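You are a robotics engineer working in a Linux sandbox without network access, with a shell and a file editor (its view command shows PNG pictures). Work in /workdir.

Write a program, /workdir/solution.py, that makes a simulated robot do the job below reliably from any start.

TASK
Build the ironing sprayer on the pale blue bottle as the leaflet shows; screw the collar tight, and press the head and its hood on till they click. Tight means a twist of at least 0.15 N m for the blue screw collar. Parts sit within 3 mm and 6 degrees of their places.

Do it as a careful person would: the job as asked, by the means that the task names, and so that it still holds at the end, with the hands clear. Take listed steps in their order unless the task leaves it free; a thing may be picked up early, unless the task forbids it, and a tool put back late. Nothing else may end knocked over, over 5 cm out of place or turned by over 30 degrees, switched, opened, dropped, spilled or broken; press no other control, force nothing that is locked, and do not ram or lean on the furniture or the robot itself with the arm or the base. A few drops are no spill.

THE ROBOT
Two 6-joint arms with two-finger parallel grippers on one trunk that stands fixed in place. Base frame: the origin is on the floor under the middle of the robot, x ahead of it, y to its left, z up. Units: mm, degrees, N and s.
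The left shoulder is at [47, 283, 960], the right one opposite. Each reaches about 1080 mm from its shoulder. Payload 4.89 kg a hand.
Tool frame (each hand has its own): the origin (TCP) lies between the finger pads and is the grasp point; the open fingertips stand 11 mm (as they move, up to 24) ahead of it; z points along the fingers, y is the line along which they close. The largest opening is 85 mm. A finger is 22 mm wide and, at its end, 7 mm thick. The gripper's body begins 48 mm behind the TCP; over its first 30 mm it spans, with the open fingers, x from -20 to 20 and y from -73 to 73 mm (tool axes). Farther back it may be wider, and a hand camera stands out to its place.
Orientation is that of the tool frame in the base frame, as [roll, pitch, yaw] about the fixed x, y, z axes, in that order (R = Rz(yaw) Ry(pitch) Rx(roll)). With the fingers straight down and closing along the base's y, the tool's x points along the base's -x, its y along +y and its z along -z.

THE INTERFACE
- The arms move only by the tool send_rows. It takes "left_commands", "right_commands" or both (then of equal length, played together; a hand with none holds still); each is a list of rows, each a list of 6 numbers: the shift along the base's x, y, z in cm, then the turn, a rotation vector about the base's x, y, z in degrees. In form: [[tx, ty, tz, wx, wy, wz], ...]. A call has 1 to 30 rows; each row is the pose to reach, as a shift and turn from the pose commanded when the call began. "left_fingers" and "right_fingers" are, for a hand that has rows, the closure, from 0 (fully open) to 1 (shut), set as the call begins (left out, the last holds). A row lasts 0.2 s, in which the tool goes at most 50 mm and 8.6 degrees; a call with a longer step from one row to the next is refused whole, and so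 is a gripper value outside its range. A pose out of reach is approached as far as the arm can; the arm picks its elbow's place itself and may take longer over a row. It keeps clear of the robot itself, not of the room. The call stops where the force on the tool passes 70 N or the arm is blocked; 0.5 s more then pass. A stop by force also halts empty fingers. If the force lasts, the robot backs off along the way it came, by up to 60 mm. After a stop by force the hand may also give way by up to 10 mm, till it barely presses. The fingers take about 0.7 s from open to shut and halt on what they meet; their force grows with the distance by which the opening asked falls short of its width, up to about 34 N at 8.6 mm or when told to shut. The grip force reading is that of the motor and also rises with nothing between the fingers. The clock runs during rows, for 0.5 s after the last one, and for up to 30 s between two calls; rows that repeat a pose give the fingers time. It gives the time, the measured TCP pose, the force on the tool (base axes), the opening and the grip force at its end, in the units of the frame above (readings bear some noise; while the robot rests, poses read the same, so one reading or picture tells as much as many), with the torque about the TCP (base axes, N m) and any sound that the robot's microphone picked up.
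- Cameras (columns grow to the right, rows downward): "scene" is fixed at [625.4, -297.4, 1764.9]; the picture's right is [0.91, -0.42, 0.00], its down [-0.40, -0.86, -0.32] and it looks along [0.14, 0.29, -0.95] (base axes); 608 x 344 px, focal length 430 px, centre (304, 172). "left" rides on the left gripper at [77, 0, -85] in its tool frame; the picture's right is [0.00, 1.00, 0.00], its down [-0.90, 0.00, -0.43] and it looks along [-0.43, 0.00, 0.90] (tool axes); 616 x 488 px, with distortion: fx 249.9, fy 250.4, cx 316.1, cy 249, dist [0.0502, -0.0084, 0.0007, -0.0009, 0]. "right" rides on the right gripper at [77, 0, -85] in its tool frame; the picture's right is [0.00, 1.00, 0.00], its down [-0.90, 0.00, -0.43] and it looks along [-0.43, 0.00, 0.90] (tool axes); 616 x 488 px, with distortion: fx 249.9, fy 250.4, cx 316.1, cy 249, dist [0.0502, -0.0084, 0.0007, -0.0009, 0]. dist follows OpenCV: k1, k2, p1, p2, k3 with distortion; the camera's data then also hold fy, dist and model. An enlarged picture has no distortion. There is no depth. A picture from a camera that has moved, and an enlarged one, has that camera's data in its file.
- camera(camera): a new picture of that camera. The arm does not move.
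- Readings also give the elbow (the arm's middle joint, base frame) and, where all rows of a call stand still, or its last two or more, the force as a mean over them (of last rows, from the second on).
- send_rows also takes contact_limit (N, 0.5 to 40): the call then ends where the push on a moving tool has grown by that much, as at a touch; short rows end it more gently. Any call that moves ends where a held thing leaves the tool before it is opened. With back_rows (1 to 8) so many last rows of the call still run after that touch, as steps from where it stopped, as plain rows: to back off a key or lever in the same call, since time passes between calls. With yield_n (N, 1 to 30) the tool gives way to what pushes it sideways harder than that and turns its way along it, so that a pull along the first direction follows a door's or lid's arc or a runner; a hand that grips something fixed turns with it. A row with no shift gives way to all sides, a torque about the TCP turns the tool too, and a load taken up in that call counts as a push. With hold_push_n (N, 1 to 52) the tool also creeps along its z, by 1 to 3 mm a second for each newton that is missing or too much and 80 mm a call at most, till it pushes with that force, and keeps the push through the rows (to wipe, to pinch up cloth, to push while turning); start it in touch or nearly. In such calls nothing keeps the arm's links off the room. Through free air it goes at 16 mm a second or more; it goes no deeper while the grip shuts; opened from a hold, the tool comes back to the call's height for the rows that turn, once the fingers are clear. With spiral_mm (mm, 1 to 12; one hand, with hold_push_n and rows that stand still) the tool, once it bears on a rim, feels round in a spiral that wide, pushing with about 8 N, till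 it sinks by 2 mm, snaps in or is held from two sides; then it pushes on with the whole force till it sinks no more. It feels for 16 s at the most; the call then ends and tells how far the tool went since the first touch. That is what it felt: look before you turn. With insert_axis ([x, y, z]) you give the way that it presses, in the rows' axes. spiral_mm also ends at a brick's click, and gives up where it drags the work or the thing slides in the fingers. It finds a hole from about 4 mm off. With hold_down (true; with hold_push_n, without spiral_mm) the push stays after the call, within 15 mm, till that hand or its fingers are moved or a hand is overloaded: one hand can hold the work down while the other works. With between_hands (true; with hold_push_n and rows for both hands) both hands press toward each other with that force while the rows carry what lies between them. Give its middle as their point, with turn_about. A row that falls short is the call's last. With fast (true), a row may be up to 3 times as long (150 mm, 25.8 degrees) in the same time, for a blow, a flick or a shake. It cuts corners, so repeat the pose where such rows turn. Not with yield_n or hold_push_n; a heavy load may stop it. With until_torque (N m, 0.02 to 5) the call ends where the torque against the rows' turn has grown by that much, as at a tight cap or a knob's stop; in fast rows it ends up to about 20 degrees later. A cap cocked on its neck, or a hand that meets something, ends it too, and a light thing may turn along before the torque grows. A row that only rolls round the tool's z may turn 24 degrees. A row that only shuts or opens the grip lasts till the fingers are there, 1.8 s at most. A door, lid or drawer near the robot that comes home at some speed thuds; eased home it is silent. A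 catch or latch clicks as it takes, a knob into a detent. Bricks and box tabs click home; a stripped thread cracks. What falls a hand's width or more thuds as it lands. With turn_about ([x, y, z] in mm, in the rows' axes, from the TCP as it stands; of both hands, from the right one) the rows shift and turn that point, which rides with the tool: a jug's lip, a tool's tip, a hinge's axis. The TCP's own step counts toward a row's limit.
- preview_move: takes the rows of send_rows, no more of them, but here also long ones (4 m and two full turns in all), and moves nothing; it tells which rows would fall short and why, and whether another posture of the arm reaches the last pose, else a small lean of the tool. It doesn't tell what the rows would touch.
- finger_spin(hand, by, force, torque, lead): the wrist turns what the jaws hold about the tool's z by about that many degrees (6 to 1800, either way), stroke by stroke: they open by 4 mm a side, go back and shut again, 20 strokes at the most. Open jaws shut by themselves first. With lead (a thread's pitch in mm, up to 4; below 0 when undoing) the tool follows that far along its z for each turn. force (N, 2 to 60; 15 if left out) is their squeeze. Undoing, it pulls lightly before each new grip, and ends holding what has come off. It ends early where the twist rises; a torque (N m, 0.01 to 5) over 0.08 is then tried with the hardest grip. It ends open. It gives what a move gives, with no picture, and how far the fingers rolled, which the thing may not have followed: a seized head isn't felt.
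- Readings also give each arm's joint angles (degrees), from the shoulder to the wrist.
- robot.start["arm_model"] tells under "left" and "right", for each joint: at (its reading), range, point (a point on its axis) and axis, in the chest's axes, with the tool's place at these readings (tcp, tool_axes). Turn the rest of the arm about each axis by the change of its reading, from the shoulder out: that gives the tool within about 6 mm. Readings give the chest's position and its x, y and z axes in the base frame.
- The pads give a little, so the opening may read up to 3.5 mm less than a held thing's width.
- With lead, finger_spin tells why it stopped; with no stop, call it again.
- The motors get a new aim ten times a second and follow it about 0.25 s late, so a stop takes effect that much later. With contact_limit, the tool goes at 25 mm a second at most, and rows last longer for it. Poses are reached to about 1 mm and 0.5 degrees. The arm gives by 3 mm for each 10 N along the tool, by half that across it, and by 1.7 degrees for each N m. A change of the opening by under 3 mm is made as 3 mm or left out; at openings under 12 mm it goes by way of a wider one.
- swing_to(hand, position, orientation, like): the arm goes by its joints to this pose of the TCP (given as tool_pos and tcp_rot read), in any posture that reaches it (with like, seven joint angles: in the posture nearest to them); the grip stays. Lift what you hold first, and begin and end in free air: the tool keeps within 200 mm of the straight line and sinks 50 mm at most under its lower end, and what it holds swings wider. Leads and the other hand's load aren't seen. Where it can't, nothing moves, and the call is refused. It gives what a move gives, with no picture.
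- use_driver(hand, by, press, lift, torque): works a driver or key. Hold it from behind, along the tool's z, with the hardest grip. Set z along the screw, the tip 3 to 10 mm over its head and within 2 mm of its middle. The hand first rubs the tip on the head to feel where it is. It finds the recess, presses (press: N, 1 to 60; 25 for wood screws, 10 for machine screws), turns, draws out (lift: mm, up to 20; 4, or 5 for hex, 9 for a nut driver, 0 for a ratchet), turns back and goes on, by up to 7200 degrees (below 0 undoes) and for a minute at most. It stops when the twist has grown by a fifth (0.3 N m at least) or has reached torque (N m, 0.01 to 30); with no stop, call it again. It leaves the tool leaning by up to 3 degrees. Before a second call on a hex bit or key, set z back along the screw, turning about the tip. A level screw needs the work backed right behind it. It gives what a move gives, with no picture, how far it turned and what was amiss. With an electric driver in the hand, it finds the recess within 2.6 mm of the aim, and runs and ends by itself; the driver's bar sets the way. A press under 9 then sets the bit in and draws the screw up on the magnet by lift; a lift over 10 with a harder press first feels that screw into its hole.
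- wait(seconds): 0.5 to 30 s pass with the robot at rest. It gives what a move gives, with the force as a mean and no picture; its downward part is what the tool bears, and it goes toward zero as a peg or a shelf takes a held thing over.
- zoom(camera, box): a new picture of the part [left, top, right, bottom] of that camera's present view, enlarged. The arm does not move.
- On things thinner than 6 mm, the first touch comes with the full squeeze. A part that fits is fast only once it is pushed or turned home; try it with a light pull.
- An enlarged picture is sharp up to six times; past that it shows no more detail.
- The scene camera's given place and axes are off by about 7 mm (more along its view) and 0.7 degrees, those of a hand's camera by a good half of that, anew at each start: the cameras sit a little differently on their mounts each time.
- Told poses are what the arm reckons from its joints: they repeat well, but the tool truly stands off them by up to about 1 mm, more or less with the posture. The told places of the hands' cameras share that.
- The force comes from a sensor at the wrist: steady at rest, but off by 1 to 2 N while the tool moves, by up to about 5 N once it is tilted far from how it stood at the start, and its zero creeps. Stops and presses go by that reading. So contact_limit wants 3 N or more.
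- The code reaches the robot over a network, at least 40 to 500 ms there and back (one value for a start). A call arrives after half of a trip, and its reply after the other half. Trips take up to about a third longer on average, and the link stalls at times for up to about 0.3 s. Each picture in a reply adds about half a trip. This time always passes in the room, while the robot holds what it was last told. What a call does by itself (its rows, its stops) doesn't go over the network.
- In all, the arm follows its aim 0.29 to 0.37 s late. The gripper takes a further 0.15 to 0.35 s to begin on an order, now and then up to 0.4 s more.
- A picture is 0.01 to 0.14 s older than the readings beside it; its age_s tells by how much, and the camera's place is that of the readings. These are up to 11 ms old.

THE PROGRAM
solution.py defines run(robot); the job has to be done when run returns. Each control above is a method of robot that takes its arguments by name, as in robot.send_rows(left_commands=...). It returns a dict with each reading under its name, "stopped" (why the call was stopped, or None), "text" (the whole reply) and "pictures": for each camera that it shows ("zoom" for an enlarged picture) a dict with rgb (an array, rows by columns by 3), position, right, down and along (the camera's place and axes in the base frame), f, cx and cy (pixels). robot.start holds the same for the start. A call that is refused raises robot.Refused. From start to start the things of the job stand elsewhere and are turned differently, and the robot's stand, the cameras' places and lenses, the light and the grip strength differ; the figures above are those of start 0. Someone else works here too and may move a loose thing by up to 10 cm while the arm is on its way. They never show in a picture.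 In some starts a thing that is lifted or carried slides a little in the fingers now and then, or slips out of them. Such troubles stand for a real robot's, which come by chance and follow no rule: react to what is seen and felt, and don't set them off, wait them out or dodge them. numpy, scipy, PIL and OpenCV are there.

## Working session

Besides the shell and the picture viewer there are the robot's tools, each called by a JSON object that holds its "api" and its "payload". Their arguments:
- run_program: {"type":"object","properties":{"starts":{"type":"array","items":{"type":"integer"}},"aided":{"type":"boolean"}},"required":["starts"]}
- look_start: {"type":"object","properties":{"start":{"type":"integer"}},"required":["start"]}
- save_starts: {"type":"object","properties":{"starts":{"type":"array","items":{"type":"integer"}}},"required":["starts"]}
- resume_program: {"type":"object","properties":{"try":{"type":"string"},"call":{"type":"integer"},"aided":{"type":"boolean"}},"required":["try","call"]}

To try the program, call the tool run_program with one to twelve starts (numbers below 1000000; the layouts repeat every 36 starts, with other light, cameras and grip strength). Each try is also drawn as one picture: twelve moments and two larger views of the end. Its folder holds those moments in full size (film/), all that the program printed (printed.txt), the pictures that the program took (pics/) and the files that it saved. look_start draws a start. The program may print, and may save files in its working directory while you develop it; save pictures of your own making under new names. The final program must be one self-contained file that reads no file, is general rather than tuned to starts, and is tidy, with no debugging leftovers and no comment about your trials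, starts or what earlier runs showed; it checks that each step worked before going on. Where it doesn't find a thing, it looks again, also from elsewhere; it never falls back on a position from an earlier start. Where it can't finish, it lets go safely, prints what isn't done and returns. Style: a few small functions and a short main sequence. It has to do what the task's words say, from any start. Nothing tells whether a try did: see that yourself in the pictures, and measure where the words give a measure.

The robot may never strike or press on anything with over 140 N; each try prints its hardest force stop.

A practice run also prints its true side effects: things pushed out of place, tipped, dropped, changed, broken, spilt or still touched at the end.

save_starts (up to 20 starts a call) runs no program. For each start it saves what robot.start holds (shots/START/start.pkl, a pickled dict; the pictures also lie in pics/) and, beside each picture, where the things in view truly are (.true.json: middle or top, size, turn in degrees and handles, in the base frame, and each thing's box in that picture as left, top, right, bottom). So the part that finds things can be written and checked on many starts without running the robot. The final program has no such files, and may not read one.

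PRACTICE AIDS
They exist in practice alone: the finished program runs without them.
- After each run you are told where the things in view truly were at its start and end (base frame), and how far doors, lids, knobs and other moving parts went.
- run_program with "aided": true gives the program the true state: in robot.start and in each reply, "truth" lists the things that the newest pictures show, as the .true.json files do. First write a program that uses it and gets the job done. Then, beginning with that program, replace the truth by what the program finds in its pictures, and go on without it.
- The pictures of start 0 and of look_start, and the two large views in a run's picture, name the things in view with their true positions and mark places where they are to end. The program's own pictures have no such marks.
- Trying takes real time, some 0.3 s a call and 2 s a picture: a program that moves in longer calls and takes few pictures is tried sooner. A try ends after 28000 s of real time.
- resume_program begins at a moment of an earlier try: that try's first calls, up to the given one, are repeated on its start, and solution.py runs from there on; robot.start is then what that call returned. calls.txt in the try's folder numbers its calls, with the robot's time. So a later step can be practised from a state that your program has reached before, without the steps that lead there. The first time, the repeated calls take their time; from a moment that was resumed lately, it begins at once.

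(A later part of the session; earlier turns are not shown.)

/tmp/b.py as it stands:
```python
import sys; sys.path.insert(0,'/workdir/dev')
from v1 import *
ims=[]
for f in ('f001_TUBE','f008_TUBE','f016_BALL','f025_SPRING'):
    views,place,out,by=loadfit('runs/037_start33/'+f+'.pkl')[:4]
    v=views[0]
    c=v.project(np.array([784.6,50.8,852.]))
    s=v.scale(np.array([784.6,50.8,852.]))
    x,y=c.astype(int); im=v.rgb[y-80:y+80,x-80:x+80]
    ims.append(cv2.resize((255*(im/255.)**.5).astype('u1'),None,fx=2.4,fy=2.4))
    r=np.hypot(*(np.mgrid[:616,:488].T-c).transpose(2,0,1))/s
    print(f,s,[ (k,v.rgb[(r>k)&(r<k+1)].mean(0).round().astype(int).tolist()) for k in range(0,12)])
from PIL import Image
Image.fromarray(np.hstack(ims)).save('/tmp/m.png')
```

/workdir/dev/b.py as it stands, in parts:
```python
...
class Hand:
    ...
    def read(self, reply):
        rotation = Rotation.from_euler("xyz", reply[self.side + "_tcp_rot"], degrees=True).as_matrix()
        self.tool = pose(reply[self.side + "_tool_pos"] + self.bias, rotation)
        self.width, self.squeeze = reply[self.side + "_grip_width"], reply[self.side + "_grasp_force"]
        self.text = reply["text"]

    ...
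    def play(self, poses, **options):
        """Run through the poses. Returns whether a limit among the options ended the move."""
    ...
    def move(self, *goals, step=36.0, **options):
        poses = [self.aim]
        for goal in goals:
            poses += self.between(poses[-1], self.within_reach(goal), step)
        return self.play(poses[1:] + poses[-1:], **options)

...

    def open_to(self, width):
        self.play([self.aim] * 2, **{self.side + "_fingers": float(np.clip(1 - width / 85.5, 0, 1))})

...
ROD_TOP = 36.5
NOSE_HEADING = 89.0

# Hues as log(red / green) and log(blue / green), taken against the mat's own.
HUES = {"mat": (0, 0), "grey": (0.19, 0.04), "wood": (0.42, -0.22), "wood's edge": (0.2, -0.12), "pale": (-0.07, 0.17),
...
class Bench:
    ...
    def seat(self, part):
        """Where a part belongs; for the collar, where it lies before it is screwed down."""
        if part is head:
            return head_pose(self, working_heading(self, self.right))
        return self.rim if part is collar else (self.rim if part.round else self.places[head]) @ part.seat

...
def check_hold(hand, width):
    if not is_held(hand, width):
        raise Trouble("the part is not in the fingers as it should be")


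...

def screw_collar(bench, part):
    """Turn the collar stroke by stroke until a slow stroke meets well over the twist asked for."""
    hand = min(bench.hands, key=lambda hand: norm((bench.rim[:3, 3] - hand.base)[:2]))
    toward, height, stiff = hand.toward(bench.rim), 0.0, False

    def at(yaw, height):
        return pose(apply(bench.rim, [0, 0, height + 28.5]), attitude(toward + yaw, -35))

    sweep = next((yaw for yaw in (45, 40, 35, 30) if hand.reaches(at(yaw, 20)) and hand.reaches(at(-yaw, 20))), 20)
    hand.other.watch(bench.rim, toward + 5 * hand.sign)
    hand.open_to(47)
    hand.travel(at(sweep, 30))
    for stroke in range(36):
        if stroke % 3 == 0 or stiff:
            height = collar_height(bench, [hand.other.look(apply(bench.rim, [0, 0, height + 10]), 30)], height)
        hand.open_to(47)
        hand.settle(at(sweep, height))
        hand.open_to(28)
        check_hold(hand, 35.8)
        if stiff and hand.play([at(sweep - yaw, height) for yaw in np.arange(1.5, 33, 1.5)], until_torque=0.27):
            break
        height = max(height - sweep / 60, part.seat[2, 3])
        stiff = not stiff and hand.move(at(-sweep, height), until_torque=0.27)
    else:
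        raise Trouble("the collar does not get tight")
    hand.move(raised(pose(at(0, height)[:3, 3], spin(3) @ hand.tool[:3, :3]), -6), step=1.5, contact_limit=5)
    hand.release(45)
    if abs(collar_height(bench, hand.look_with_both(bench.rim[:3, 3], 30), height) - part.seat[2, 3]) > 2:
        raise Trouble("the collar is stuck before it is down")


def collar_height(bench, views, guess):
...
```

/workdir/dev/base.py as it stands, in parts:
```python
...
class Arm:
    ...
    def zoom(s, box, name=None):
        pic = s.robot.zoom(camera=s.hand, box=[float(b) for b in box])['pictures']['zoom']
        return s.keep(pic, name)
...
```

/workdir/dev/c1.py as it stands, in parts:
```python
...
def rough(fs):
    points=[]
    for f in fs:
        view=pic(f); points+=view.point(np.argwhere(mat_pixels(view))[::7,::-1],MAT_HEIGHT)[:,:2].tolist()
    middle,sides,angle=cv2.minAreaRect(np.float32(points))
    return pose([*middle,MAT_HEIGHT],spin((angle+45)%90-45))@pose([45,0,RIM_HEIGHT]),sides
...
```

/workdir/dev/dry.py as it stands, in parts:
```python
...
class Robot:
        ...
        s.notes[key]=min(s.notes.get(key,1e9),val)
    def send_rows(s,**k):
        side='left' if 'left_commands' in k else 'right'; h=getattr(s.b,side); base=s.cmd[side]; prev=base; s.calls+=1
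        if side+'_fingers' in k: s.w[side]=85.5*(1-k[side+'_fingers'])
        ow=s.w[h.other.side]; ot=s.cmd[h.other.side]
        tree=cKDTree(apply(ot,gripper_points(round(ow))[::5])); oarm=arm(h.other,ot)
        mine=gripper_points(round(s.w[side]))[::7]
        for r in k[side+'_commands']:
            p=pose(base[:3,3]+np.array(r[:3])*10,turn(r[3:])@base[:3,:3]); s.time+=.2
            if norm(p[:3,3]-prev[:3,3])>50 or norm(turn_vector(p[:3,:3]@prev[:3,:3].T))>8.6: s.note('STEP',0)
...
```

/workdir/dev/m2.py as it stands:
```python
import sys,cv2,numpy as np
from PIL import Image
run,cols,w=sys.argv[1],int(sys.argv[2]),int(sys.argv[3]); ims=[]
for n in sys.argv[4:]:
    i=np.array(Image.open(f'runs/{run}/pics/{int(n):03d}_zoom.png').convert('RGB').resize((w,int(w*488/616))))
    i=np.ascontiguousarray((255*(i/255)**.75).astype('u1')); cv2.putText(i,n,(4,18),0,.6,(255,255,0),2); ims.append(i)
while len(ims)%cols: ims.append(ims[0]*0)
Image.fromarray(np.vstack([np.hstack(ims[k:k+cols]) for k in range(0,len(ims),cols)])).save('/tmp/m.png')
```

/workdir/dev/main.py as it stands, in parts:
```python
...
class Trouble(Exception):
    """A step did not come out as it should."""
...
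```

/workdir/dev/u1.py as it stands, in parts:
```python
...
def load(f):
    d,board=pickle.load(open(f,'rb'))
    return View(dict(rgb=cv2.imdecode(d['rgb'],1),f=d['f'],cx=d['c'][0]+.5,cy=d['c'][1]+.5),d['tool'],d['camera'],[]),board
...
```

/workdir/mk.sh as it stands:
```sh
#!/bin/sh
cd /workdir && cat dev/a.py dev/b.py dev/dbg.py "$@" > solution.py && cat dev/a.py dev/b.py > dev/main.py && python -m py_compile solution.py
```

```bash
cd /workdir; python - <<'E'
s=open('dev/b.py').read()
def rep(a,b):
    global s
    assert s.count(a)==1,(s.count(a),a)
    s=s.replace(a,b)
rep('''    def open_to(self, width):
''','''    def twist(self):
        """The torque about the vertical, read at rest: in motion the reading is rough."""
        return np.mean([self.robot.wait(seconds=0.5)[self.side + "_torque"][2] for _ in range(3)])

    def open_to(self, width):
''')
rep('''def screw_collar(bench, part):
    """Turn the collar stroke by stroke until a slow stroke meets well over the twist asked for."""
''','''def draw_tight(hand, poses):
    """Grip the collar hard and turn it pose by pose, until it takes twice the twist asked for or proves to run free.
    Returns the greatest twist met."""
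    idle, twists = hand.twist(), []
    hand.open_to(20)
    check_hold(hand, 35.8)
    for each in poses:
        hand.play([each] * 2)
        twists.append(hand.twist() - idle)
        if twists[-1] > 2 * TIGHT or len(twists) > 3 and twists[-1] < 0.06:
            break
    return max(twists)


def screw_collar(bench, part):
    """Run the collar down stroke by stroke. Where it gets stiff or seems to be down, try to draw it tight."""
''')
rep('''        hand.open_to(28)
        check_hold(hand, 35.8)
        if stiff and hand.play([at(sweep - yaw, height) for yaw in np.arange(1.5, 33, 1.5)], until_torque=0.27):
            break
        height = max(height - sweep / 60, part.seat[2, 3])
        stiff = not stiff and hand.move(at(-sweep, height), until_torque=0.27)
''','''        twist = draw_tight(hand, [at(yaw, height) for yaw in range(sweep - 3, -sweep, -3)]) if stiff else 0
        if twist > 1.5 * TIGHT:
            break
        hand.open_to(28)
        check_hold(hand, 35.8)
        height = max(height - sweep / 60, part.seat[2, 3])
        stiff = hand.move(at(-sweep, height), until_torque=0.27) or height == part.seat[2, 3]
''')
rep('''        raise Trouble("the collar is stuck before it is down")
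''','''        raise Trouble("the collar is stuck before it is down")
    print(f"The collar is down and took a twist of {twist:.2f} N m.")
''')
rep('''NOSE_HEADING = 89.0
''','''NOSE_HEADING = 89.0
TIGHT = 0.15  # N m
''')
open('dev/b.py','w').write(s)
d=open('dev/dry.py').read()
if 'def wait' not in d:
    d=d.replace("    def send_rows(s,**k):","    def wait(s,seconds):\n        s.tz=getattr(s,'tz',0)+0.012; return {'left_torque':[0,0,s.tz],'right_torque':[0,0,s.tz]}\n    def send_rows(s,**k):")
    open('dev/dry.py','w').write(d)
E
./mk.sh; python dev/dry.py 8 | grep -v 'bottle [1689]\|reach [45]'; grep -n 'def draw_tight' -A46 dev/b.py; awk 'length>120' dev/b.py; grep -h ' sweep ' runs/065*/log.txt | awk '{print $5}' | sort | uniq -c
```

```text
The collar is down and took a twist of 0.32 N m.
[]
8 [935.  50.] spr:R7r3 tri:R2r8 hoo:Rpr8 calls 361 13s
     reach 3 carry_to<line_up<lower_in<build
934:def draw_tight(hand, poses):
935-    """Grip the collar hard and turn it pose by pose, until it takes twice the twist asked for or proves to run free.
936-    Returns the greatest twist met."""
937-    idle, twists = hand.twist(), []
938-    hand.open_to(20)
939-    check_hold(hand, 35.8)
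940-    for each in poses:
941-        hand.play([each] * 2)
942-        twists.append(hand.twist() - idle)
943-        if twists[-1] > 2 * TIGHT or len(twists) > 3 and twists[-1] < 0.06:
944-            break
945-    return max(twists)
946-
947-
948-def screw_collar(bench, part):
949-    """Run the collar down stroke by stroke. Where it gets stiff or seems to be down, try to draw it tight."""
950-    hand = min(bench.hands, key=lambda hand: norm((bench.rim[:3, 3] - hand.base)[:2]))
951-    toward, height, stiff = hand.toward(bench.rim), 0.0, False
952-
953-    def at(yaw, height):
954-        return pose(apply(bench.rim, [0, 0, height + 28.5]), attitude(toward + yaw, -35))
955-
956-    sweep = next((yaw for yaw in (45, 40, 35, 30) if hand.reaches(at(yaw, 20)) and hand.reaches(at(-yaw, 20))), 20)
957-    hand.other.watch(bench.rim, toward + 5 * hand.sign)
958-    hand.open_to(47)
959-    hand.travel(at(sweep, 30))
960-    for stroke in range(36):
961-        if stroke % 3 == 0 or stiff:
962-            height = collar_height(bench, [hand.other.look(apply(bench.rim, [0, 0, height + 10]), 30)], height)
963-        hand.open_to(47)
964-        hand.settle(at(sweep, height))
965-        twist = draw_tight(hand, [at(yaw, height) for yaw in range(sweep - 3, -sweep, -3)]) if stiff else 0
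966-        if twist > 1.5 * TIGHT:
967-            break
968-        hand.open_to(28)
969-        check_hold(hand, 35.8)
970-        height = max(height - sweep / 60, part.seat[2, 3])
971-        stiff = hand.move(at(-sweep, height), until_torque=0.27) or height == part.seat[2, 3]
972-    else:
973-        raise Trouble("the collar does not get tight")
974-    hand.move(raised(pose(at(0, height)[:3, 3], spin(3) @ hand.tool[:3, :3]), -6), step=1.5, contact_limit=5)
975-    hand.release(45)
976-    if abs(collar_height(bench, hand.look_with_both(bench.rim[:3, 3], 30), height) - part.seat[2, 3]) > 2:
977-        raise Trouble("the collar is stuck before it is down")
978-    print(f"The collar is down and took a twist of {twist:.2f} N m.")
979-
980-
     15 45
```

```bash
cd /workdir; cat dev/a.py dev/b.py > solution.py; cp solution.py dev/final3.py; cp dev/a.py dev/a_v9.py; cp dev/b.py dev/b_v9.py; python -m py_compile solution.py
```

```text
(no output)
```

{"api": "run_program", "payload": {"starts": [180,181,182,183,184,185,186,187,188,189,190,191], "aided": false}}

```text
start 180: the program ran to its end; ended at 1214 s after 702 calls; force stops 0; side effects: none; picture: runs/066_start180/film.png
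truly, at the start (base frame, mm): black neck seal middle [715.0, 110.0, 774.0], turned -90.0 degrees; white pump barrel middle [641.0, 77.0, 788.0], turned 15.0 degrees; long dip tube middle [715.0, 240.0, 802.0], turned -90.0 degrees; steel valve ball middle [820.0, 120.0, 782.0], turned -90.0 degrees; steel return spring middle [753.0, 82.0, 774.0], turned 171.0 degrees; green pump piston middle [776.0, 26.0, 785.0], turned 33.0 degrees; yellow guide bush middle [715.0, -110.0, 774.0], turned -90.0 degrees; blue trigger middle [825.0, -119.0, 806.0], turned -90.0 degrees; red spray nozzle middle [825.0, -205.0, 784.0], turned -90.0 degrees; blue screw collar middle [797.0, -346.0, 773.0], turned 172.0 degrees; white spray head middle [715.0, -259.0, 789.0], turned -90.0 degrees; blue head hood middle [715.0, -163.0, 773.0], turned -37.0 degrees; pale blue sprayer bottle middle [835.0, 0.0, 824.0], turned -90.0 degrees; sprayer work board middle [790.0, 0.0, 794.0], turned -90.0 degrees
truly, at the end (base frame, mm): black neck seal middle [835.0, 1.0, 885.0], turned -65.0 degrees; white pump barrel middle [835.0, 0.0, 867.0], turned 17.0 degrees; long dip tube middle [835.0, 0.0, 813.0], turned -100.0 degrees; steel return spring middle [835.0, 0.0, 865.0], turned 172.0 degrees; green pump piston middle [835.0, 1.0, 900.0], turned -24.0 degrees; yellow guide bush middle [835.0, 1.0, 892.0], turned -108.0 degrees; blue trigger middle [836.0, 26.0, 911.0], turned -91.0 degrees; red spray nozzle middle [836.0, 37.0, 931.0], turned -91.0 degrees; blue screw collar middle [835.0, 0.0, 888.0], turned 177.0 degrees; white spray head middle [835.0, 12.0, 927.0], turned -91.0 degrees; blue head hood middle [835.0, -3.0, 934.0], turned -91.0 degrees
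truly, parts that move: top left built-in cupboard drawer slides from 0 (shut) to 353 (open) mm: 0 at the start, 0 to 0 on the way, 0 at the end; left built-in cupboard door turns from 0 (shut) to 108 (open) degrees: 0 at the start, 0 to 0 on the way, 0 at the end
Trouble: stopped in row 4 (left hand): the held thing left the tool; the commanded pose is now the measured one
The collar is down and took a twist of 0.34 N m.
The sprayer is built.

start 181: the program ran to its end; ended at 1272 s after 654 calls; force stops 0; side effects: none; picture: runs/066_start181/film.png
truly, at the start (base frame, mm): black neck seal middle [665.0, 210.0, 774.0], turned -90.0 degrees; white pump barrel middle [720.0, -10.0, 788.0], turned -157.0 degrees; long dip tube middle [665.0, 340.0, 802.0], turned -90.0 degrees; steel valve ball middle [770.0, 220.0, 782.0], turned -90.0 degrees; steel return spring middle [721.0, 234.0, 774.0], turned 76.0 degrees; green pump piston middle [752.0, 153.0, 785.0], turned 178.0 degrees; yellow guide bush middle [665.0, -10.0, 774.0], turned -90.0 degrees; blue trigger middle [775.0, -19.0, 806.0], turned -90.0 degrees; red spray nozzle middle [775.0, -105.0, 784.0], turned -90.0 degrees; blue screw collar middle [758.0, -239.0, 773.0], turned 104.0 degrees; white spray head middle [665.0, -159.0, 789.0], turned -90.0 degrees; blue head hood middle [666.0, -88.0, 773.0], turned 125.0 degrees; pale blue sprayer bottle middle [785.0, 100.0, 824.0], turned -90.0 degrees; sprayer work board middle [740.0, 100.0, 794.0], turned -90.0 degrees
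truly, at the end (base frame, mm): black neck seal middle [785.0, 100.0, 885.0], turned -94.0 degrees; white pump barrel middle [785.0, 100.0, 867.0], turned -156.0 degrees; long dip tube middle [785.0, 100.0, 813.0], turned -114.0 degrees; steel return spring middle [785.0, 100.0, 865.0], turned 80.0 degrees; green pump piston middle [785.0, 100.0, 900.0], turned -128.0 degrees; yellow guide bush middle [785.0, 100.0, 892.0], turned -98.0 degrees; blue trigger middle [786.0, 126.0, 912.0], turned -91.0 degrees; red spray nozzle middle [786.0, 136.0, 931.0], turned -91.0 degrees; blue screw collar middle [785.0, 100.0, 888.0], turned 98.0 degrees; white spray head middle [785.0, 112.0, 927.0], turned -91.0 degrees; blue head hood middle [785.0, 96.0, 934.0], turned -91.0 degrees
truly, parts that move: top left built-in cupboard drawer slides from 0 (shut) to 353 (open) mm: 0 at the start, 0 to 0 on the way, 0 at the end; left built-in cupboard door turns from 0 (shut) to 108 (open) degrees: 0 at the start, 0 to 0 on the way, 0 at the end
The collar is down and took a twist of 0.36 N m.
The sprayer is built.

start 182: the program ran to its end; ended at 1290 s after 523 calls; force stops 0; side effects: sp ball on the floor; picture: runs/066_start182/film.png
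truly, at the start (base frame, mm): black neck seal middle [765.0, 160.0, 774.0], turned -90.0 degrees; white pump barrel middle [690.0, 147.0, 788.0], turned 31.0 degrees; long dip tube middle [765.0, 290.0, 802.0], turned -90.0 degrees; steel return spring middle [883.0, -11.0, 774.0], turned 125.0 degrees; green pump piston middle [825.0, 117.0, 785.0], turned -95.0 degrees; yellow guide bush middle [765.0, -60.0, 774.0], turned -90.0 degrees; blue trigger middle [875.0, -69.0, 806.0], turned -90.0 degrees; red spray nozzle middle [875.0, -155.0, 784.0], turned -90.0 degrees; blue screw collar middle [813.0, -143.0, 773.0], turned -109.0 degrees; white spray head middle [765.0, -209.0, 789.0], turned -90.0 degrees; blue head hood middle [817.0, -301.0, 773.0], turned 75.0 degrees
truly, at the end (base frame, mm): black neck seal middle [885.0, 50.0, 885.0], turned -37.0 degrees; white pump barrel middle [885.0, 50.0, 867.0], turned 44.0 degrees; long dip tube middle [885.0, 50.0, 813.0], turned -104.0 degrees; steel return spring middle [883.0, -11.0, 774.0], turned 125.0 degrees; green pump piston middle [825.0, 117.0, 785.0], turned -95.0 degrees; yellow guide bush middle [765.0, -60.0, 774.0], turned -90.0 degrees; blue trigger middle [875.0, -69.0, 806.0], turned -90.0 degrees; red spray nozzle middle [875.0, -155.0, 784.0], turned -90.0 degrees; blue screw collar middle [813.0, -143.0, 773.0], turned -109.0 degrees; white spray head middle [765.0, -209.0, 789.0], turned -90.0 degrees; blue head hood middle [817.0, -301.0, 773.0], turned 75.0 degrees
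truly, parts that move: top left built-in cupboard drawer slides from 0 (shut) to 353 (open) mm: 0 at the start, 0 to 0 on the way, 0 at the end
Trouble: stopped in row 4 (left hand): the held thing left the tool; the commanded pose is now the measured one
Trouble: something fell
Trouble: something fell
Trouble: something fell
Trouble: the ball was not found
Trouble: the ball was not found
Trouble: the ball was not found
Trouble: the ball was not found
Trouble: the ball was not found
Trouble: the ball was not found
Trouble: the ball was not found
Not done: put on the ball; put on the spring; put on the piston; put on the bush; put on the collar; screw the collar tight; press on the head; slide on the trigger; slide on the nozzle; press on the hood; set the head straight

start 183: the program ran to its end; ended at 1685 s after 1041 calls; force stops 0; side effects: none; picture: runs/066_start183/film.png
truly, at the start (base frame, mm): black neck seal middle [765.0, 210.0, 774.0], turned -90.0 degrees; white pump barrel middle [688.0, 61.0, 788.0], turned -46.0 degrees; long dip tube middle [765.0, 340.0, 802.0], turned -90.0 degrees; steel return spring middle [794.0, 39.0, 774.0], turned 154.0 degrees; green pump piston middle [838.0, 225.0, 785.0], turned -23.0 degrees; yellow guide bush middle [765.0, -10.0, 774.0], turned -90.0 degrees; blue trigger middle [875.0, -19.0, 806.0], turned -90.0 degrees; red spray nozzle middle [875.0, -105.0, 784.0], turned -90.0 degrees; blue screw collar middle [806.0, -76.0, 773.0], turned -134.0 degrees; white spray head middle [765.0, -159.0, 789.0], turned -90.0 degrees; blue head hood middle [822.0, -155.0, 773.0], turned 132.0 degrees
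truly, at the end (base frame, mm): black neck seal middle [885.0, 100.0, 885.0], turned -92.0 degrees; white pump barrel middle [885.0, 100.0, 867.0], turned -64.0 degrees; long dip tube middle [885.0, 100.0, 813.0], turned -88.0 degrees; green pump piston middle [885.0, 100.0, 900.0], turned 10.0 degrees; yellow guide bush middle [885.0, 100.0, 892.0], turned -100.0 degrees; blue trigger middle [885.0, 126.0, 912.0], turned -91.0 degrees; red spray nozzle middle [886.0, 135.0, 932.0], turned -91.0 degrees; blue screw collar middle [885.0, 100.0, 888.0], turned -174.0 degrees; white spray head middle [885.0, 111.0, 927.0], turned -91.0 degrees; blue head hood middle [885.0, 95.0, 934.0], turned -91.0 degrees
truly, parts that move: top left built-in cupboard drawer slides from 0 (shut) to 353 (open) mm: 0 at the start, 0 to 0 on the way, 0 at the end; left built-in cupboard door turns from 0 (shut) to 108 (open) degrees: 0 at the start, 0 to 0 on the way, 0 at the end
Trouble: the part is not in the fingers as it should be
The collar is down and took a twist of 0.31 N m.
The sprayer is built.

start 184: the program ran to its end; ended at 1379 s after 724 calls; force stops 0; side effects: none; picture: runs/066_start184/film.png
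truly, at the start (base frame, mm): black neck seal middle [765.0, 210.0, 774.0], turned -90.0 degrees; white pump barrel middle [765.0, 275.0, 788.0], turned -90.0 degrees; long dip tube middle [765.0, 340.0, 802.0], turned -90.0 degrees; steel valve ball middle [870.0, 220.0, 782.0], turned -90.0 degrees; steel return spring middle [811.0, 208.0, 774.0], turned 15.0 degrees; green pump piston middle [864.0, 159.0, 785.0], turned 87.0 degrees; yellow guide bush middle [765.0, -10.0, 774.0], turned -90.0 degrees; blue trigger middle [875.0, -19.0, 806.0], turned -90.0 degrees; red spray nozzle middle [875.0, -105.0, 784.0], turned -90.0 degrees; blue screw collar middle [802.0, -246.0, 773.0], turned 169.0 degrees; white spray head middle [765.0, -159.0, 789.0], turned -90.0 degrees; blue head hood middle [825.0, -155.0, 773.0], turned 17.0 degrees
truly, at the end (base frame, mm): black neck seal middle [885.0, 100.0, 885.0], turned 85.0 degrees; white pump barrel middle [885.0, 100.0, 867.0], turned -33.0 degrees; long dip tube middle [886.0, 100.0, 813.0], turned -96.0 degrees; steel return spring middle [886.0, 100.0, 865.0], turned -6.0 degrees; green pump piston middle [885.0, 100.0, 900.0], turned 173.0 degrees; yellow guide bush middle [885.0, 100.0, 892.0], turned -107.0 degrees; blue trigger middle [886.0, 126.0, 912.0], turned -91.0 degrees; red spray nozzle middle [886.0, 136.0, 931.0], turned -91.0 degrees; blue screw collar middle [885.0, 100.0, 888.0], turned 160.0 degrees; white spray head middle [886.0, 111.0, 927.0], turned -91.0 degrees; blue head hood middle [885.0, 96.0, 934.0], turned -91.0 degrees
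truly, parts that move: top left built-in cupboard drawer slides from 0 (shut) to 353 (open) mm: 0 at the start, 0 to 0 on the way, 0 at the end; left built-in cupboard door turns from 0 (shut) to 108 (open) degrees: 0 at the start, 0 to 0 on the way, 0 at the end; right built-in cupboard door turns from 0 (shut) to 108 (open) degrees: 0 at the start, 0 to 0 on the way, 0 at the end
Trouble: the bush does not go in
The collar is down and took a twist of 0.31 N m.
The sprayer is built.

start 185: the program ran to its end; ended at 1259 s after 675 calls; force stops 0; side effects: none; picture: runs/066_start185/film.png
truly, at the start (base frame, mm): black neck seal middle [665.0, 110.0, 774.0], turned -90.0 degrees; white pump barrel middle [606.0, 134.0, 788.0], turned 65.0 degrees; long dip tube middle [665.0, 240.0, 802.0], turned -90.0 degrees; steel valve ball middle [770.0, 120.0, 782.0], turned -90.0 degrees; steel return spring middle [713.0, -14.0, 774.0], turned 129.0 degrees; green pump piston middle [701.0, 133.0, 785.0], turned -85.0 degrees; yellow guide bush middle [665.0, -110.0, 774.0], turned -90.0 degrees; blue trigger middle [775.0, -119.0, 806.0], turned -90.0 degrees; red spray nozzle middle [775.0, -205.0, 784.0], turned -90.0 degrees; blue screw collar middle [644.0, -177.0, 773.0], turned -105.0 degrees; white spray head middle [665.0, -259.0, 789.0], turned -90.0 degrees; blue head hood middle [792.0, -311.0, 773.0], turned 38.0 degrees; pale blue sprayer bottle middle [785.0, 0.0, 824.0], turned -90.0 degrees
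truly, at the end (base frame, mm): black neck seal middle [785.0, 0.0, 885.0], turned 24.0 degrees; white pump barrel middle [785.0, 0.0, 867.0], turned 68.0 degrees; long dip tube middle [785.0, 0.0, 813.0], turned -128.0 degrees; steel valve ball middle [785.0, 0.0, 854.0], turned -99.0 degrees; steel return spring middle [785.0, 0.0, 865.0], turned 133.0 degrees; green pump piston middle [785.0, 0.0, 900.0], turned -88.0 degrees; yellow guide bush middle [785.0, 0.0, 892.0], turned -97.0 degrees; blue trigger middle [786.0, 26.0, 912.0], turned -91.0 degrees; red spray nozzle middle [786.0, 36.0, 931.0], turned -91.0 degrees; blue screw collar middle [785.0, 0.0, 888.0], turned -178.0 degrees; white spray head middle [785.0, 11.0, 927.0], turned -91.0 degrees; blue head hood middle [785.0, -4.0, 934.0], turned -91.0 degrees
truly, parts that move: top left built-in cupboard drawer slides from 0 (shut) to 353 (open) mm: 0 at the start, 0 to 0 on the way, 0 at the end; left built-in cupboard door turns from 0 (shut) to 108 (open) degrees: 0 at the start, 0 to 0 on the way, 0 at the end
The collar is down and took a twist of 0.31 N m.
The sprayer is built.

start 186: the program ran to its end; ended at 1588 s after 712 calls; force stops 0; side effects: none; picture: runs/066_start186/film.png
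truly, at the start (base frame, mm): black neck seal middle [765.0, 160.0, 774.0], turned -90.0 degrees; white pump barrel middle [765.0, 225.0, 788.0], turned -90.0 degrees; long dip tube middle [765.0, 290.0, 802.0], turned -90.0 degrees; steel return spring middle [802.0, 15.0, 774.0], turned 39.0 degrees; green pump piston middle [870.0, 138.0, 785.0], turned 164.0 degrees; yellow guide bush middle [765.0, -60.0, 774.0], turned -90.0 degrees; blue trigger middle [875.0, -69.0, 806.0], turned -90.0 degrees; red spray nozzle middle [875.0, -155.0, 784.0], turned -90.0 degrees; blue screw collar middle [787.0, -286.0, 773.0], turned 61.0 degrees; white spray head middle [765.0, -209.0, 789.0], turned -90.0 degrees; blue head hood middle [796.0, -129.0, 773.0], turned 42.0 degrees
truly, at the end (base frame, mm): black neck seal middle [886.0, 49.0, 885.0], turned 117.0 degrees; white pump barrel middle [886.0, 49.0, 867.0], turned -36.0 degrees; long dip tube middle [885.0, 50.0, 813.0], turned -102.0 degrees; steel return spring middle [885.0, 50.0, 865.0], turned 19.0 degrees; green pump piston middle [885.0, 50.0, 900.0], turned 172.0 degrees; yellow guide bush middle [885.0, 49.0, 892.0], turned -100.0 degrees; blue trigger middle [886.0, 75.0, 912.0], turned -91.0 degrees; red spray nozzle middle [886.0, 85.0, 932.0], turned -91.0 degrees; blue screw collar middle [885.0, 50.0, 888.0], turned 36.0 degrees; white spray head middle [885.0, 61.0, 927.0], turned -91.0 degrees; blue head hood middle [885.0, 45.0, 934.0], turned -90.0 degrees
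truly, parts that move: top left built-in cupboard drawer slides from 0 (shut) to 353 (open) mm: 0 at the start, 0 to 0 on the way, 0 at the end; left built-in cupboard door turns from 0 (shut) to 108 (open) degrees: 0 at the start, 0 to 0 on the way, 0 at the end; right built-in cupboard door turns from 0 (shut) to 108 (open) degrees: 0 at the start, 0 to 0 on the way, 0 at the end
The collar is down and took a twist of 0.33 N m.
The sprayer is built.

start 187: the program ran to its end; ended at 1404 s after 709 calls; force stops 0; side effects: none; picture: runs/066_start187/film.png
truly, at the start (base frame, mm): black neck seal middle [765.0, 160.0, 774.0], turned -90.0 degrees; white pump barrel middle [740.0, 84.0, 788.0], turned 68.0 degrees; long dip tube middle [765.0, 290.0, 802.0], turned -90.0 degrees; steel valve ball middle [870.0, 170.0, 782.0], turned -90.0 degrees; steel return spring middle [820.0, 52.0, 774.0], turned -162.0 degrees; green pump piston middle [896.0, 135.0, 785.0], turned -29.0 degrees; yellow guide bush middle [765.0, -60.0, 774.0], turned -90.0 degrees; blue trigger middle [875.0, -69.0, 806.0], turned -90.0 degrees; red spray nozzle middle [875.0, -155.0, 784.0], turned -90.0 degrees; blue screw collar middle [829.0, -312.0, 773.0], turned -38.0 degrees; white spray head middle [765.0, -209.0, 789.0], turned -90.0 degrees; blue head hood middle [827.0, -202.0, 773.0], turned -12.0 degrees
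truly, at the end (base frame, mm): black neck seal middle [885.0, 50.0, 885.0], turned -96.0 degrees; white pump barrel middle [885.0, 50.0, 867.0], turned -109.0 degrees; long dip tube middle [886.0, 51.0, 813.0], turned -121.0 degrees; steel return spring middle [885.0, 50.0, 865.0], turned -162.0 degrees; green pump piston middle [885.0, 51.0, 900.0], turned -15.0 degrees; yellow guide bush middle [885.0, 50.0, 892.0], turned -104.0 degrees; blue trigger middle [886.0, 76.0, 911.0], turned -91.0 degrees; red spray nozzle middle [886.0, 86.0, 931.0], turned -91.0 degrees; blue screw collar middle [885.0, 50.0, 888.0], turned -44.0 degrees; white spray head middle [886.0, 62.0, 927.0], turned -91.0 degrees; blue head hood middle [885.0, 46.0, 934.0], turned -91.0 degrees
truly, parts that move: top left built-in cupboard drawer slides from 0 (shut) to 353 (open) mm: 0 at the start, 0 to 0 on the way, 0 at the end; left built-in cupboard door turns from 0 (shut) to 108 (open) degrees: 0 at the start, 0 to 0 on the way, 0 at the end; right built-in cupboard door turns from 0 (shut) to 108 (open) degrees: 0 at the start, 0 to 0 on the way, 0 at the end
Trouble: the part is not in the fingers as it should be
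The collar is down and took a twist of 0.31 N m.
The sprayer is built.

start 188: the program ran to its end; ended at 1225 s after 403 calls; force stops 0; side effects: sp barrel on the floor; picture: runs/066_start188/film.png
truly, at the start (base frame, mm): black neck seal middle [815.0, 160.0, 774.0], turned -90.0 degrees; white pump barrel middle [737.0, 156.0, 788.0], turned 72.0 degrees; long dip tube middle [815.0, 290.0, 802.0], turned -90.0 degrees; steel valve ball middle [920.0, 170.0, 782.0], turned -90.0 degrees; steel return spring middle [884.0, 24.0, 774.0], turned -95.0 degrees; green pump piston middle [866.0, 126.0, 785.0], turned -57.0 degrees; yellow guide bush middle [815.0, -60.0, 774.0], turned -90.0 degrees; blue trigger middle [925.0, -69.0, 806.0], turned -90.0 degrees; red spray nozzle middle [925.0, -155.0, 784.0], turned -90.0 degrees; blue screw collar middle [846.0, -144.0, 773.0], turned 103.0 degrees; white spray head middle [815.0, -209.0, 789.0], turned -90.0 degrees; blue head hood middle [896.0, -297.0, 773.0], turned 32.0 degrees
truly, at the end (base frame, mm): black neck seal middle [935.0, 50.0, 885.0], turned -36.0 degrees; white pump barrel middle [196.0, 432.0, 11.0], turned -61.0 degrees; long dip tube middle [815.0, 290.0, 802.0], turned -90.0 degrees; steel return spring middle [884.0, 24.0, 774.0], turned -95.0 degrees; green pump piston middle [866.0, 126.0, 785.0], turned -57.0 degrees; yellow guide bush middle [815.0, -60.0, 774.0], turned -90.0 degrees; blue trigger middle [925.0, -69.0, 806.0], turned -90.0 degrees; red spray nozzle middle [925.0, -155.0, 784.0], turned -90.0 degrees; blue screw collar middle [846.0, -144.0, 773.0], turned 103.0 degrees; white spray head middle [815.0, -209.0, 789.0], turned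 -90.0 degrees; blue head hood middle [896.0, -297.0, 773.0], turned 32.0 degrees
truly, parts that move: top left built-in cupboard drawer slides from 0 (shut) to 353 (open) mm: 0 at the start, 0 to 0 on the way, 0 at the end; left built-in cupboard door turns from 0 (shut) to 108 (open) degrees: 0 at the start, 0 to 0 on the way, 0 at the end
Trouble: the barrel is not where it was seen
Trouble: stopped in row 13 (left hand): the held thing left the tool; the commanded pose is now the measured one
Trouble: something fell
Trouble: the barrel was not found
Trouble: the barrel was not found
Trouble: the barrel was not found
Trouble: the barrel was not found
Trouble: the barrel was not found
Trouble: the barrel was not found
Trouble: the barrel was not found
Not done: put on the barrel; put on the dip tube; put on the ball; put on the spring; put on the piston; put on the bush; put on the collar; screw the collar tight; press on the head; slide on the trigger; slide on the nozzle; press on the hood; set the head straight

start 189: the program ran to its end; ended at 1358 s after 673 calls; force stops 0; side effects: none; picture: runs/066_start189/film.png
truly, at the start (base frame, mm): black neck seal middle [715.0, 260.0, 774.0], turned -90.0 degrees; white pump barrel middle [650.0, 221.0, 788.0], turned 77.0 degrees; long dip tube middle [715.0, 390.0, 802.0], turned -90.0 degrees; steel return spring middle [753.0, 184.0, 774.0], turned -91.0 degrees; green pump piston middle [799.0, 299.0, 785.0], turned -132.0 degrees; yellow guide bush middle [715.0, 40.0, 774.0], turned -90.0 degrees; blue trigger middle [825.0, 31.0, 806.0], turned -90.0 degrees; red spray nozzle middle [825.0, -55.0, 784.0], turned -90.0 degrees; blue screw collar middle [763.0, -72.0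, 773.0], turned 147.0 degrees; white spray head middle [715.0, -109.0, 789.0], turned -90.0 degrees; blue head hood middle [710.0, -216.0, 773.0], turned 45.0 degrees
truly, at the end (base frame, mm): black neck seal middle [835.0, 150.0, 885.0], turned -60.0 degrees; white pump barrel middle [835.0, 150.0, 867.0], turned -179.0 degrees; long dip tube middle [835.0, 150.0, 813.0], turned -98.0 degrees; steel return spring middle [835.0, 149.0, 865.0], turned -91.0 degrees; green pump piston middle [835.0, 150.0, 900.0], turned -114.0 degrees; yellow guide bush middle [835.0, 150.0, 892.0], turned -93.0 degrees; blue trigger middle [835.0, 176.0, 911.0], turned -91.0 degrees; red spray nozzle middle [836.0, 186.0, 931.0], turned -91.0 degrees; blue screw collar middle [835.0, 150.0, 888.0], turned 139.0 degrees; white spray head middle [835.0, 162.0, 927.0], turned -91.0 degrees; blue head hood middle [835.0, 146.0, 934.0], turned -91.0 degrees
truly, parts that move: top left built-in cupboard drawer slides from 0 (shut) to 353 (open) mm: 0 at the start, 0 to 0 on the way, 0 at the end; left built-in cupboard door turns from 0 (shut) to 108 (open) degrees: 0 at the start, 0 to 0 on the way, 0 at the end; right built-in cupboard door turns from 0 (shut) to 108 (open) degrees: 0 at the start, 0 to 0 on the way, 0 at the end
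Trouble: the barrel is not where it was seen
The collar is down and took a twist of 0.31 N m.
The sprayer is built.

start 190: the program ran to its end; ended at 1279 s after 647 calls; force stops 0; side effects: none; picture: runs/066_start190/film.png
truly, at the start (base frame, mm): black neck seal middle [715.0, 110.0, 774.0], turned -90.0 degrees; white pump barrel middle [693.0, 39.0, 788.0], turned -126.0 degrees; long dip tube middle [715.0, 240.0, 802.0], turned -90.0 degrees; steel return spring middle [857.0, 120.0, 774.0], turned -117.0 degrees; green pump piston middle [790.0, -68.0, 785.0], turned -28.0 degrees; yellow guide bush middle [715.0, -110.0, 774.0], turned -90.0 degrees; blue trigger middle [825.0, -119.0, 806.0], turned -90.0 degrees; red spray nozzle middle [825.0, -205.0, 784.0], turned -90.0 degrees; blue screw collar middle [762.0, -198.0, 773.0], turned 152.0 degrees; white spray head middle [715.0, -259.0, 789.0], turned -90.0 degrees; blue head hood middle [762.0, -304.0, 773.0], turned -21.0 degrees
truly, at the end (base frame, mm): black neck seal middle [835.0, 0.0, 885.0], turned -86.0 degrees; white pump barrel middle [835.0, 0.0, 867.0], turned -117.0 degrees; long dip tube middle [835.0, 0.0, 813.0], turned -100.0 degrees; steel return spring middle [835.0, 0.0, 865.0], turned -121.0 degrees; green pump piston middle [835.0, 1.0, 900.0], turned -32.0 degrees; yellow guide bush middle [835.0, 0.0, 892.0], turned -98.0 degrees; blue trigger middle [836.0, 27.0, 911.0], turned -91.0 degrees; red spray nozzle middle [835.0, 37.0, 931.0], turned -91.0 degrees; blue screw collar middle [835.0, 0.0, 888.0], turned 139.0 degrees; white spray head middle [835.0, 12.0, 927.0], turned -91.0 degrees; blue head hood middle [835.0,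 -3.0, 934.0], turned -91.0 degrees
truly, parts that move: top left built-in cupboard drawer slides from 0 (shut) to 353 (open) mm: 0 at the start, 0 to 0 on the way, 0 at the end; left built-in cupboard door turns from 0 (shut) to 108 (open) degrees: 0 at the start, 0 to 0 on the way, 0 at the end
The collar is down and took a twist of 0.31 N m.
The sprayer is built.

start 191: the program ran to its end; ended at 1563 s after 723 calls; force stops 0; side effects: none; picture: runs/066_start191/film.png
truly, at the start (base frame, mm): black neck seal middle [715.0, 110.0, 774.0], turned -90.0 degrees; white pump barrel middle [777.0, -78.0, 788.0], turned -44.0 degrees; long dip tube middle [715.0, 240.0, 802.0], turned -90.0 degrees; steel valve ball middle [820.0, 120.0, 782.0], turned -90.0 degrees; steel return spring middle [764.0, 143.0, 774.0], turned 131.0 degrees; green pump piston middle [750.0, 69.0, 785.0], turned -122.0 degrees; yellow guide bush middle [715.0, -110.0, 774.0], turned -90.0 degrees; blue trigger middle [825.0, -119.0, 806.0], turned -90.0 degrees; red spray nozzle middle [825.0, -205.0, 784.0], turned -90.0 degrees; blue screw collar middle [767.0, -142.0, 773.0], turned 143.0 degrees; white spray head middle [715.0, -259.0, 789.0], turned -90.0 degrees; blue head hood middle [819.0, -306.0, 773.0], turned -14.0 degrees; pale blue sprayer bottle middle [835.0, 0.0, 824.0], turned -90.0 degrees; sprayer work board middle [790.0, 0.0, 794.0], turned -90.0 degrees
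truly, at the end (base frame, mm): black neck seal middle [835.0, 1.0, 885.0], turned -87.0 degrees; long dip tube middle [836.0, 1.0, 813.0], turned -102.0 degrees; steel valve ball middle [836.0, 1.0, 854.0], turned -95.0 degrees; steel return spring middle [835.0, 0.0, 865.0], turned 122.0 degrees; green pump piston middle [835.0, 1.0, 900.0], turned -122.0 degrees; yellow guide bush middle [835.0, 1.0, 892.0], turned -102.0 degrees; blue trigger middle [836.0, 27.0, 911.0], turned -91.0 degrees; red spray nozzle middle [836.0, 37.0, 930.0], turned -91.0 degrees; blue screw collar middle [835.0, 0.0, 888.0], turned 129.0 degrees; white spray head middle [835.0, 13.0, 927.0], turned -91.0 degrees; blue head hood middle [835.0, -3.0, 934.0], turned -91.0 degrees
truly, parts that move: top left built-in cupboard drawer slides from 0 (shut) to 353 (open) mm: 0 at the start, 0 to 0 on the way, 0 at the end; left built-in cupboard door turns from 0 (shut) to 108 (open) degrees: 0 at the start, 0 to 0 on the way, 0 at the end
Trouble: the barrel is not where it was seen
The collar is down and took a twist of 0.31 N m.
The sprayer is built.
```

```bash
cd /workdir; for s in 182 188; do ls runs/066_start$s/pics | grep 'zoom.png' | awk '{n=substr($0,1,3)+0; if(n>60&&n<215) printf "%d ",n}'; echo; done; sed -n '160,190p' runs/066_start182/calls.txt | tr '\n' ';'; echo; sed -n '88,140p' runs/066_start188/calls.txt | tr '\n' ';'; cat > /tmp/j.py <<'E'
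import json,sys,glob
for f in sorted(glob.glob(f'runs/{sys.argv[1]}/pics/*zoom.json')):
    n=int(f[-13:-10])
    if int(sys.argv[2])<=n<=int(sys.argv[3]): j=json.load(open(f)); print(n,j['position'],j['along'],j['f'])
E
python /tmp/j.py 066_start188 88 135
```

```text
74 75 76 84 85 90 95 110 111 112 119 120 125 130 144 145 146 158 161 166 181 182 183 198 201 204 208 211 
69 70 71 78 79 84 89 100 103 104 106 107 111 115 117 118 120 121 125 145 149 152 156 159 163 166 169 173 176 181 182 191 195 198 201 205 208 211 
160 359.2 s send_rows;161 360.6 s send_rows;162 362.3 s send_rows;163 367.6 s send_rows;164 370.3 s send_rows;165 372.1 s send_rows;166 375.6 s send_rows;167 375.8 s zoom;168 380.0 s send_rows;169 383.7 s send_rows;170 384.0 s zoom;171 388.4 s send_rows;172 392.0 s send_rows;173 392.3 s zoom;174 396.5 s send_rows;175 400.3 s send_rows;176 400.5 s zoom;177 405.1 s send_rows;178 409.4 s send_rows;179 409.6 s zoom;180 414.8 s send_rows;181 419.3 s send_rows;182 419.6 s zoom;183 425.0 s send_rows;184 428.1 s send_rows;185 428.4 s zoom;186 432.9 s send_rows;187 433.2 s zoom;188 433.7 s zoom;189 439.1 s send_rows;190 439.4 s zoom;
88 230.8 s send_rows;89 231.0 s zoom;90 235.8 s send_rows;91 239.4 s send_rows;92 239.7 s zoom;93 244.4 s send_rows;94 244.7 s zoom;95 245.1 s zoom;96 250.4 s send_rows;97 250.7 s zoom;98 251.2 s zoom;99 257.8 s send_rows;100 261.1 s send_rows;101 261.4 s zoom;102 263.4 s send_rows;103 264.7 s send_rows;104 266.0 s send_rows;105 267.3 s send_rows;106 270.4 s send_rows;107 271.6 s send_rows;108 273.5 s send_rows;109 275.4 s send_rows;110 279.0 s send_rows;111 280.9 s send_rows;112 282.5 s send_rows;113 284.2 s send_rows;114 285.5 s send_rows;115 287.1 s send_rows;116 290.6 s send_rows;117 292.3 s send_rows;118 295.9 s send_rows;119 296.2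 s zoom;120 300.6 s send_rows;121 304.4 s send_rows;122 304.7 s zoom;123 309.5 s send_rows;124 313.2 s send_rows;125 313.5 s zoom;126 317.9 s send_rows;127 321.9 s send_rows;128 322.1 s zoom;129 326.8 s send_rows;130 331.1 s send_rows;131 331.4 s zoom;132 336.6 s send_rows;133 341.0 s send_rows;134 341.3 s zoom;135 346.8 s send_rows;136 350.1 s send_rows;137 350.4 s zoom;138 354.6 s send_rows;139 358.1 s send_rows;140 358.3 s zoom;89 [743.7, 153.3, 981.6] [0.1477, -0.089, -0.985] 1297.5
100 [723.9, 232.4, 1135.7] [0.583, 0.0021, -0.8124] 447.1
103 [761.6, 246.4, 994.6] [0.1698, -0.5829, -0.7945] 1491.2
104 [761.6, 246.4, 994.7] [0.1698, -0.5829, -0.7946] 304.2
106 [666.2, 26.1, 994.4] [0.5453, 0.2707, -0.7934] 1483.5
107 [666.2, 26.1, 994.4] [0.5452, 0.2707, -0.7934] 305.0
111 [727.7, -133.2, 1139.8] [0.5805, -0.002, -0.8142] 447.0
115 [723.7, 232.0, 1136.2] [0.5801, 0.0018, -0.8145] 448.4
117 [766.3, 237.9, 979.6] [0.1761, -0.5836, -0.7927] 1491.2
118 [766.3, 237.9, 979.7] [0.1761, -0.5835, -0.7927] 304.2
120 [671.8, 15.1, 979.9] [0.5442, 0.2757, -0.7924] 1491.2
121 [671.8, 15.2, 979.9] [0.5441, 0.2758, -0.7925] 304.2
125 [751.0, 22.9, 900.3] [0.3816, 0.3986, -0.834] 1064.6
```

View /workdir/runs/066_start188/film.png

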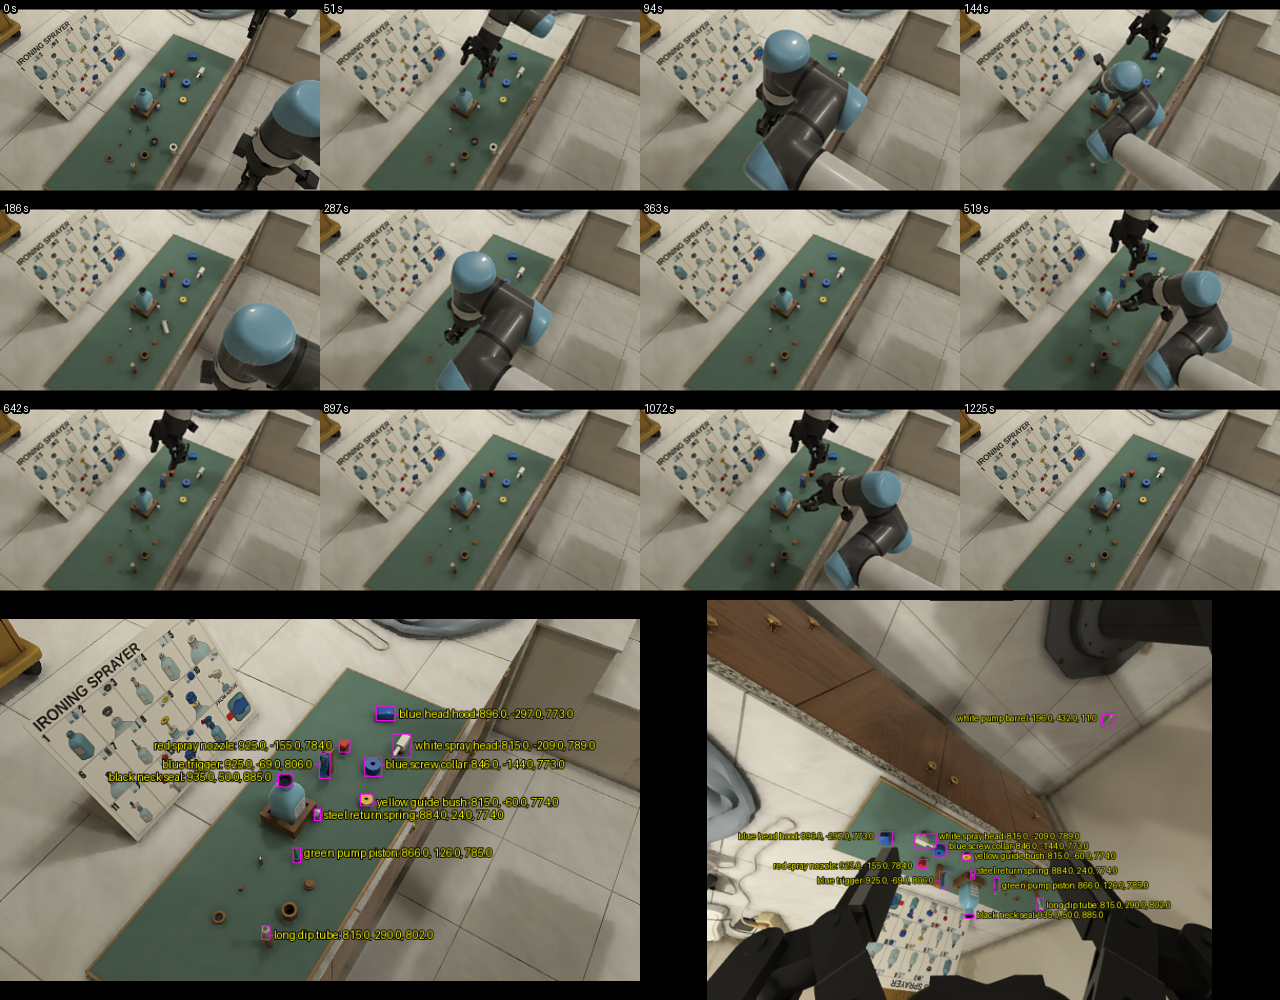

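```bash
cd /workdir; for s in 183 187 186 185; do echo "== $s"; awk '{t=substr($4,1,1); if(t==p) c++; else {if(p!="") printf "%s%d ",p,c; p=t; c=1; if(t=="w" && !f){f=$1; printf "[%d] ",$1}}} END{print ""}' runs/066_start$s/calls.txt | sed 's/.*\[/[/' | sed 's/w3 s1 /+/g' | cut -c1-520; done; python dev/m2.py 066_start182 5 260 161 166 181 182 183 198 201 204 208 211; python /tmp/j.py 066_start182 160 200; sed -n '128,150p' runs/066_start182/calls.txt | tr '\n' ';'
```

```text
== 183
[338] w3 s2 +++w3 s2 z1 s4 w3 s2 ++++w3 s2 z1 s4 w3 s2 +++w3 s2 z1 s3 w3 s2 +++w3 s2 z1 s4 w3 s2 +++w3 s2 z1 s3 w3 s2 +++w3 s2 z1 s4 w3 s2 ++++w3 s2 z1 s2 w3 s2 +++w3 s2 z1 s4 w3 s2 +++w3 s2 z1 s4 w3 s2 ++++++++++++w3 s8 z1 s4 w3 s2 +++w3 s2 z1 s2 w3 s2 +++w3 s2 z1 s4 w3 s2 +++w3 s2 z1 s4 w3 s2 +++++++++++w3 s3 z2 s2 z1 s2 z1 s13 z3 s11 z1 s3 z2 s4 z1 s11 z4 s1 z5 s3 z1 s1 z4 s4 z5 s1 z5 s1 z5 s5 z1 s3 z2 s4 z1 s11 z4 s1 z5 s2 z5 s1 z5 s5 z1 s1 z2 s1 z2 s2 z1 s15 z1 s1 z2 s1 z2 s3 z2 s3 z1 s12 z4 s1 z4 s12 z2 s18 z
== 187
[389] w3 s2 ++++++++++w3 s3 z2 s2 z1 s2 z1 s13 z3 s10 z1 s3 z2 s4 z1 s14 z4 s1 z5 s4 z5 s1 z5 s1 z5 s4 z1 s3 z2 s4 z1 s12 z4 s1 z5 s4 z5 s1 z5 s4 z1 s1 z2 s1 z2 s3 z1 s16 z1 s1 z2 s1 z2 s3 z2 s16 z2 s4 z1 s13 z4 s1 z4 s14 z2 s16 z2 
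== 186
[362] w3 s2 ++++++++++++++++++++w3 s3 z2 s2 z1 s2 z1 s12 z3 s8 z1 s3 z2 s4 z1 s10 z4 s1 z5 s3 z5 s1 z5 s1 z5 s4 z1 s3 z2 s4 z1 s13 z4 s1 z5 s4 z5 s1 z5 s4 z1 s1 z2 s1 z2 s2 z1 s14 z1 s1 z2 s1 z2 s3 z2 s18 z2 s4 z1 s11 z4 s1 z4 s14 z2 s16 z2 
== 185
[375] w3 s2 ++++++++w3 s3 z2 s2 z1 s2 z1 s13 z3 s10 z1 s3 z2 s4 z1 s14 z4 s1 z5 s4 z5 s1 z5 s1 z5 s4 z1 s3 z2 s4 z1 s11 z4 s1 z5 s4 z1 s1 z4 s1 z5 s1 z1 s1 z4 s4 z1 s1 z2 s1 z2 s3 z1 s15 z1 s1 z2 s1 z2 s3 z2 s3 z1 s12 z4 s1 z4 s14 z2 s18 z2 
161 [680.3, 234.1, 1129.1] [0.5764, 0.0065, -0.8171] 448.4
166 [876.1, 164.8, 958.8] [0.1443, -0.0757, -0.9867] 1498.3
181 [826.3, 82.1, 1042.5] [0.1447, -0.0838, -0.986] 1483.5
182 [826.3, 82.1, 1042.4] [0.1446, -0.0838, -0.986] 1498.3
183 [774.9, -182.8, 1020.9] [0.3832, 0.8415, -0.3808] 1491.2
198 [679.4, 234.8, 1128.9] [0.5767, -0.0037, -0.8169] 448.4
128 297.1 s send_rows;129 299.0 s send_rows;130 301.0 s send_rows;131 301.2 s zoom;132 306.9 s send_rows;133 308.6 s send_rows;134 308.9 s zoom;135 312.0 s send_rows;136 317.3 s send_rows;137 319.5 s send_rows;138 319.9 s zoom;139 321.9 s send_rows;140 323.2 s send_rows;141 324.6 s send_rows;142 325.9 s send_rows;143 329.2 s send_rows;144 330.5 s send_rows;145 331.8 s send_rows;146 333.1 s send_rows;147 334.9 s send_rows;148 336.8 s send_rows;149 339.3 s send_rows;150 340.6 s send_rows;
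```

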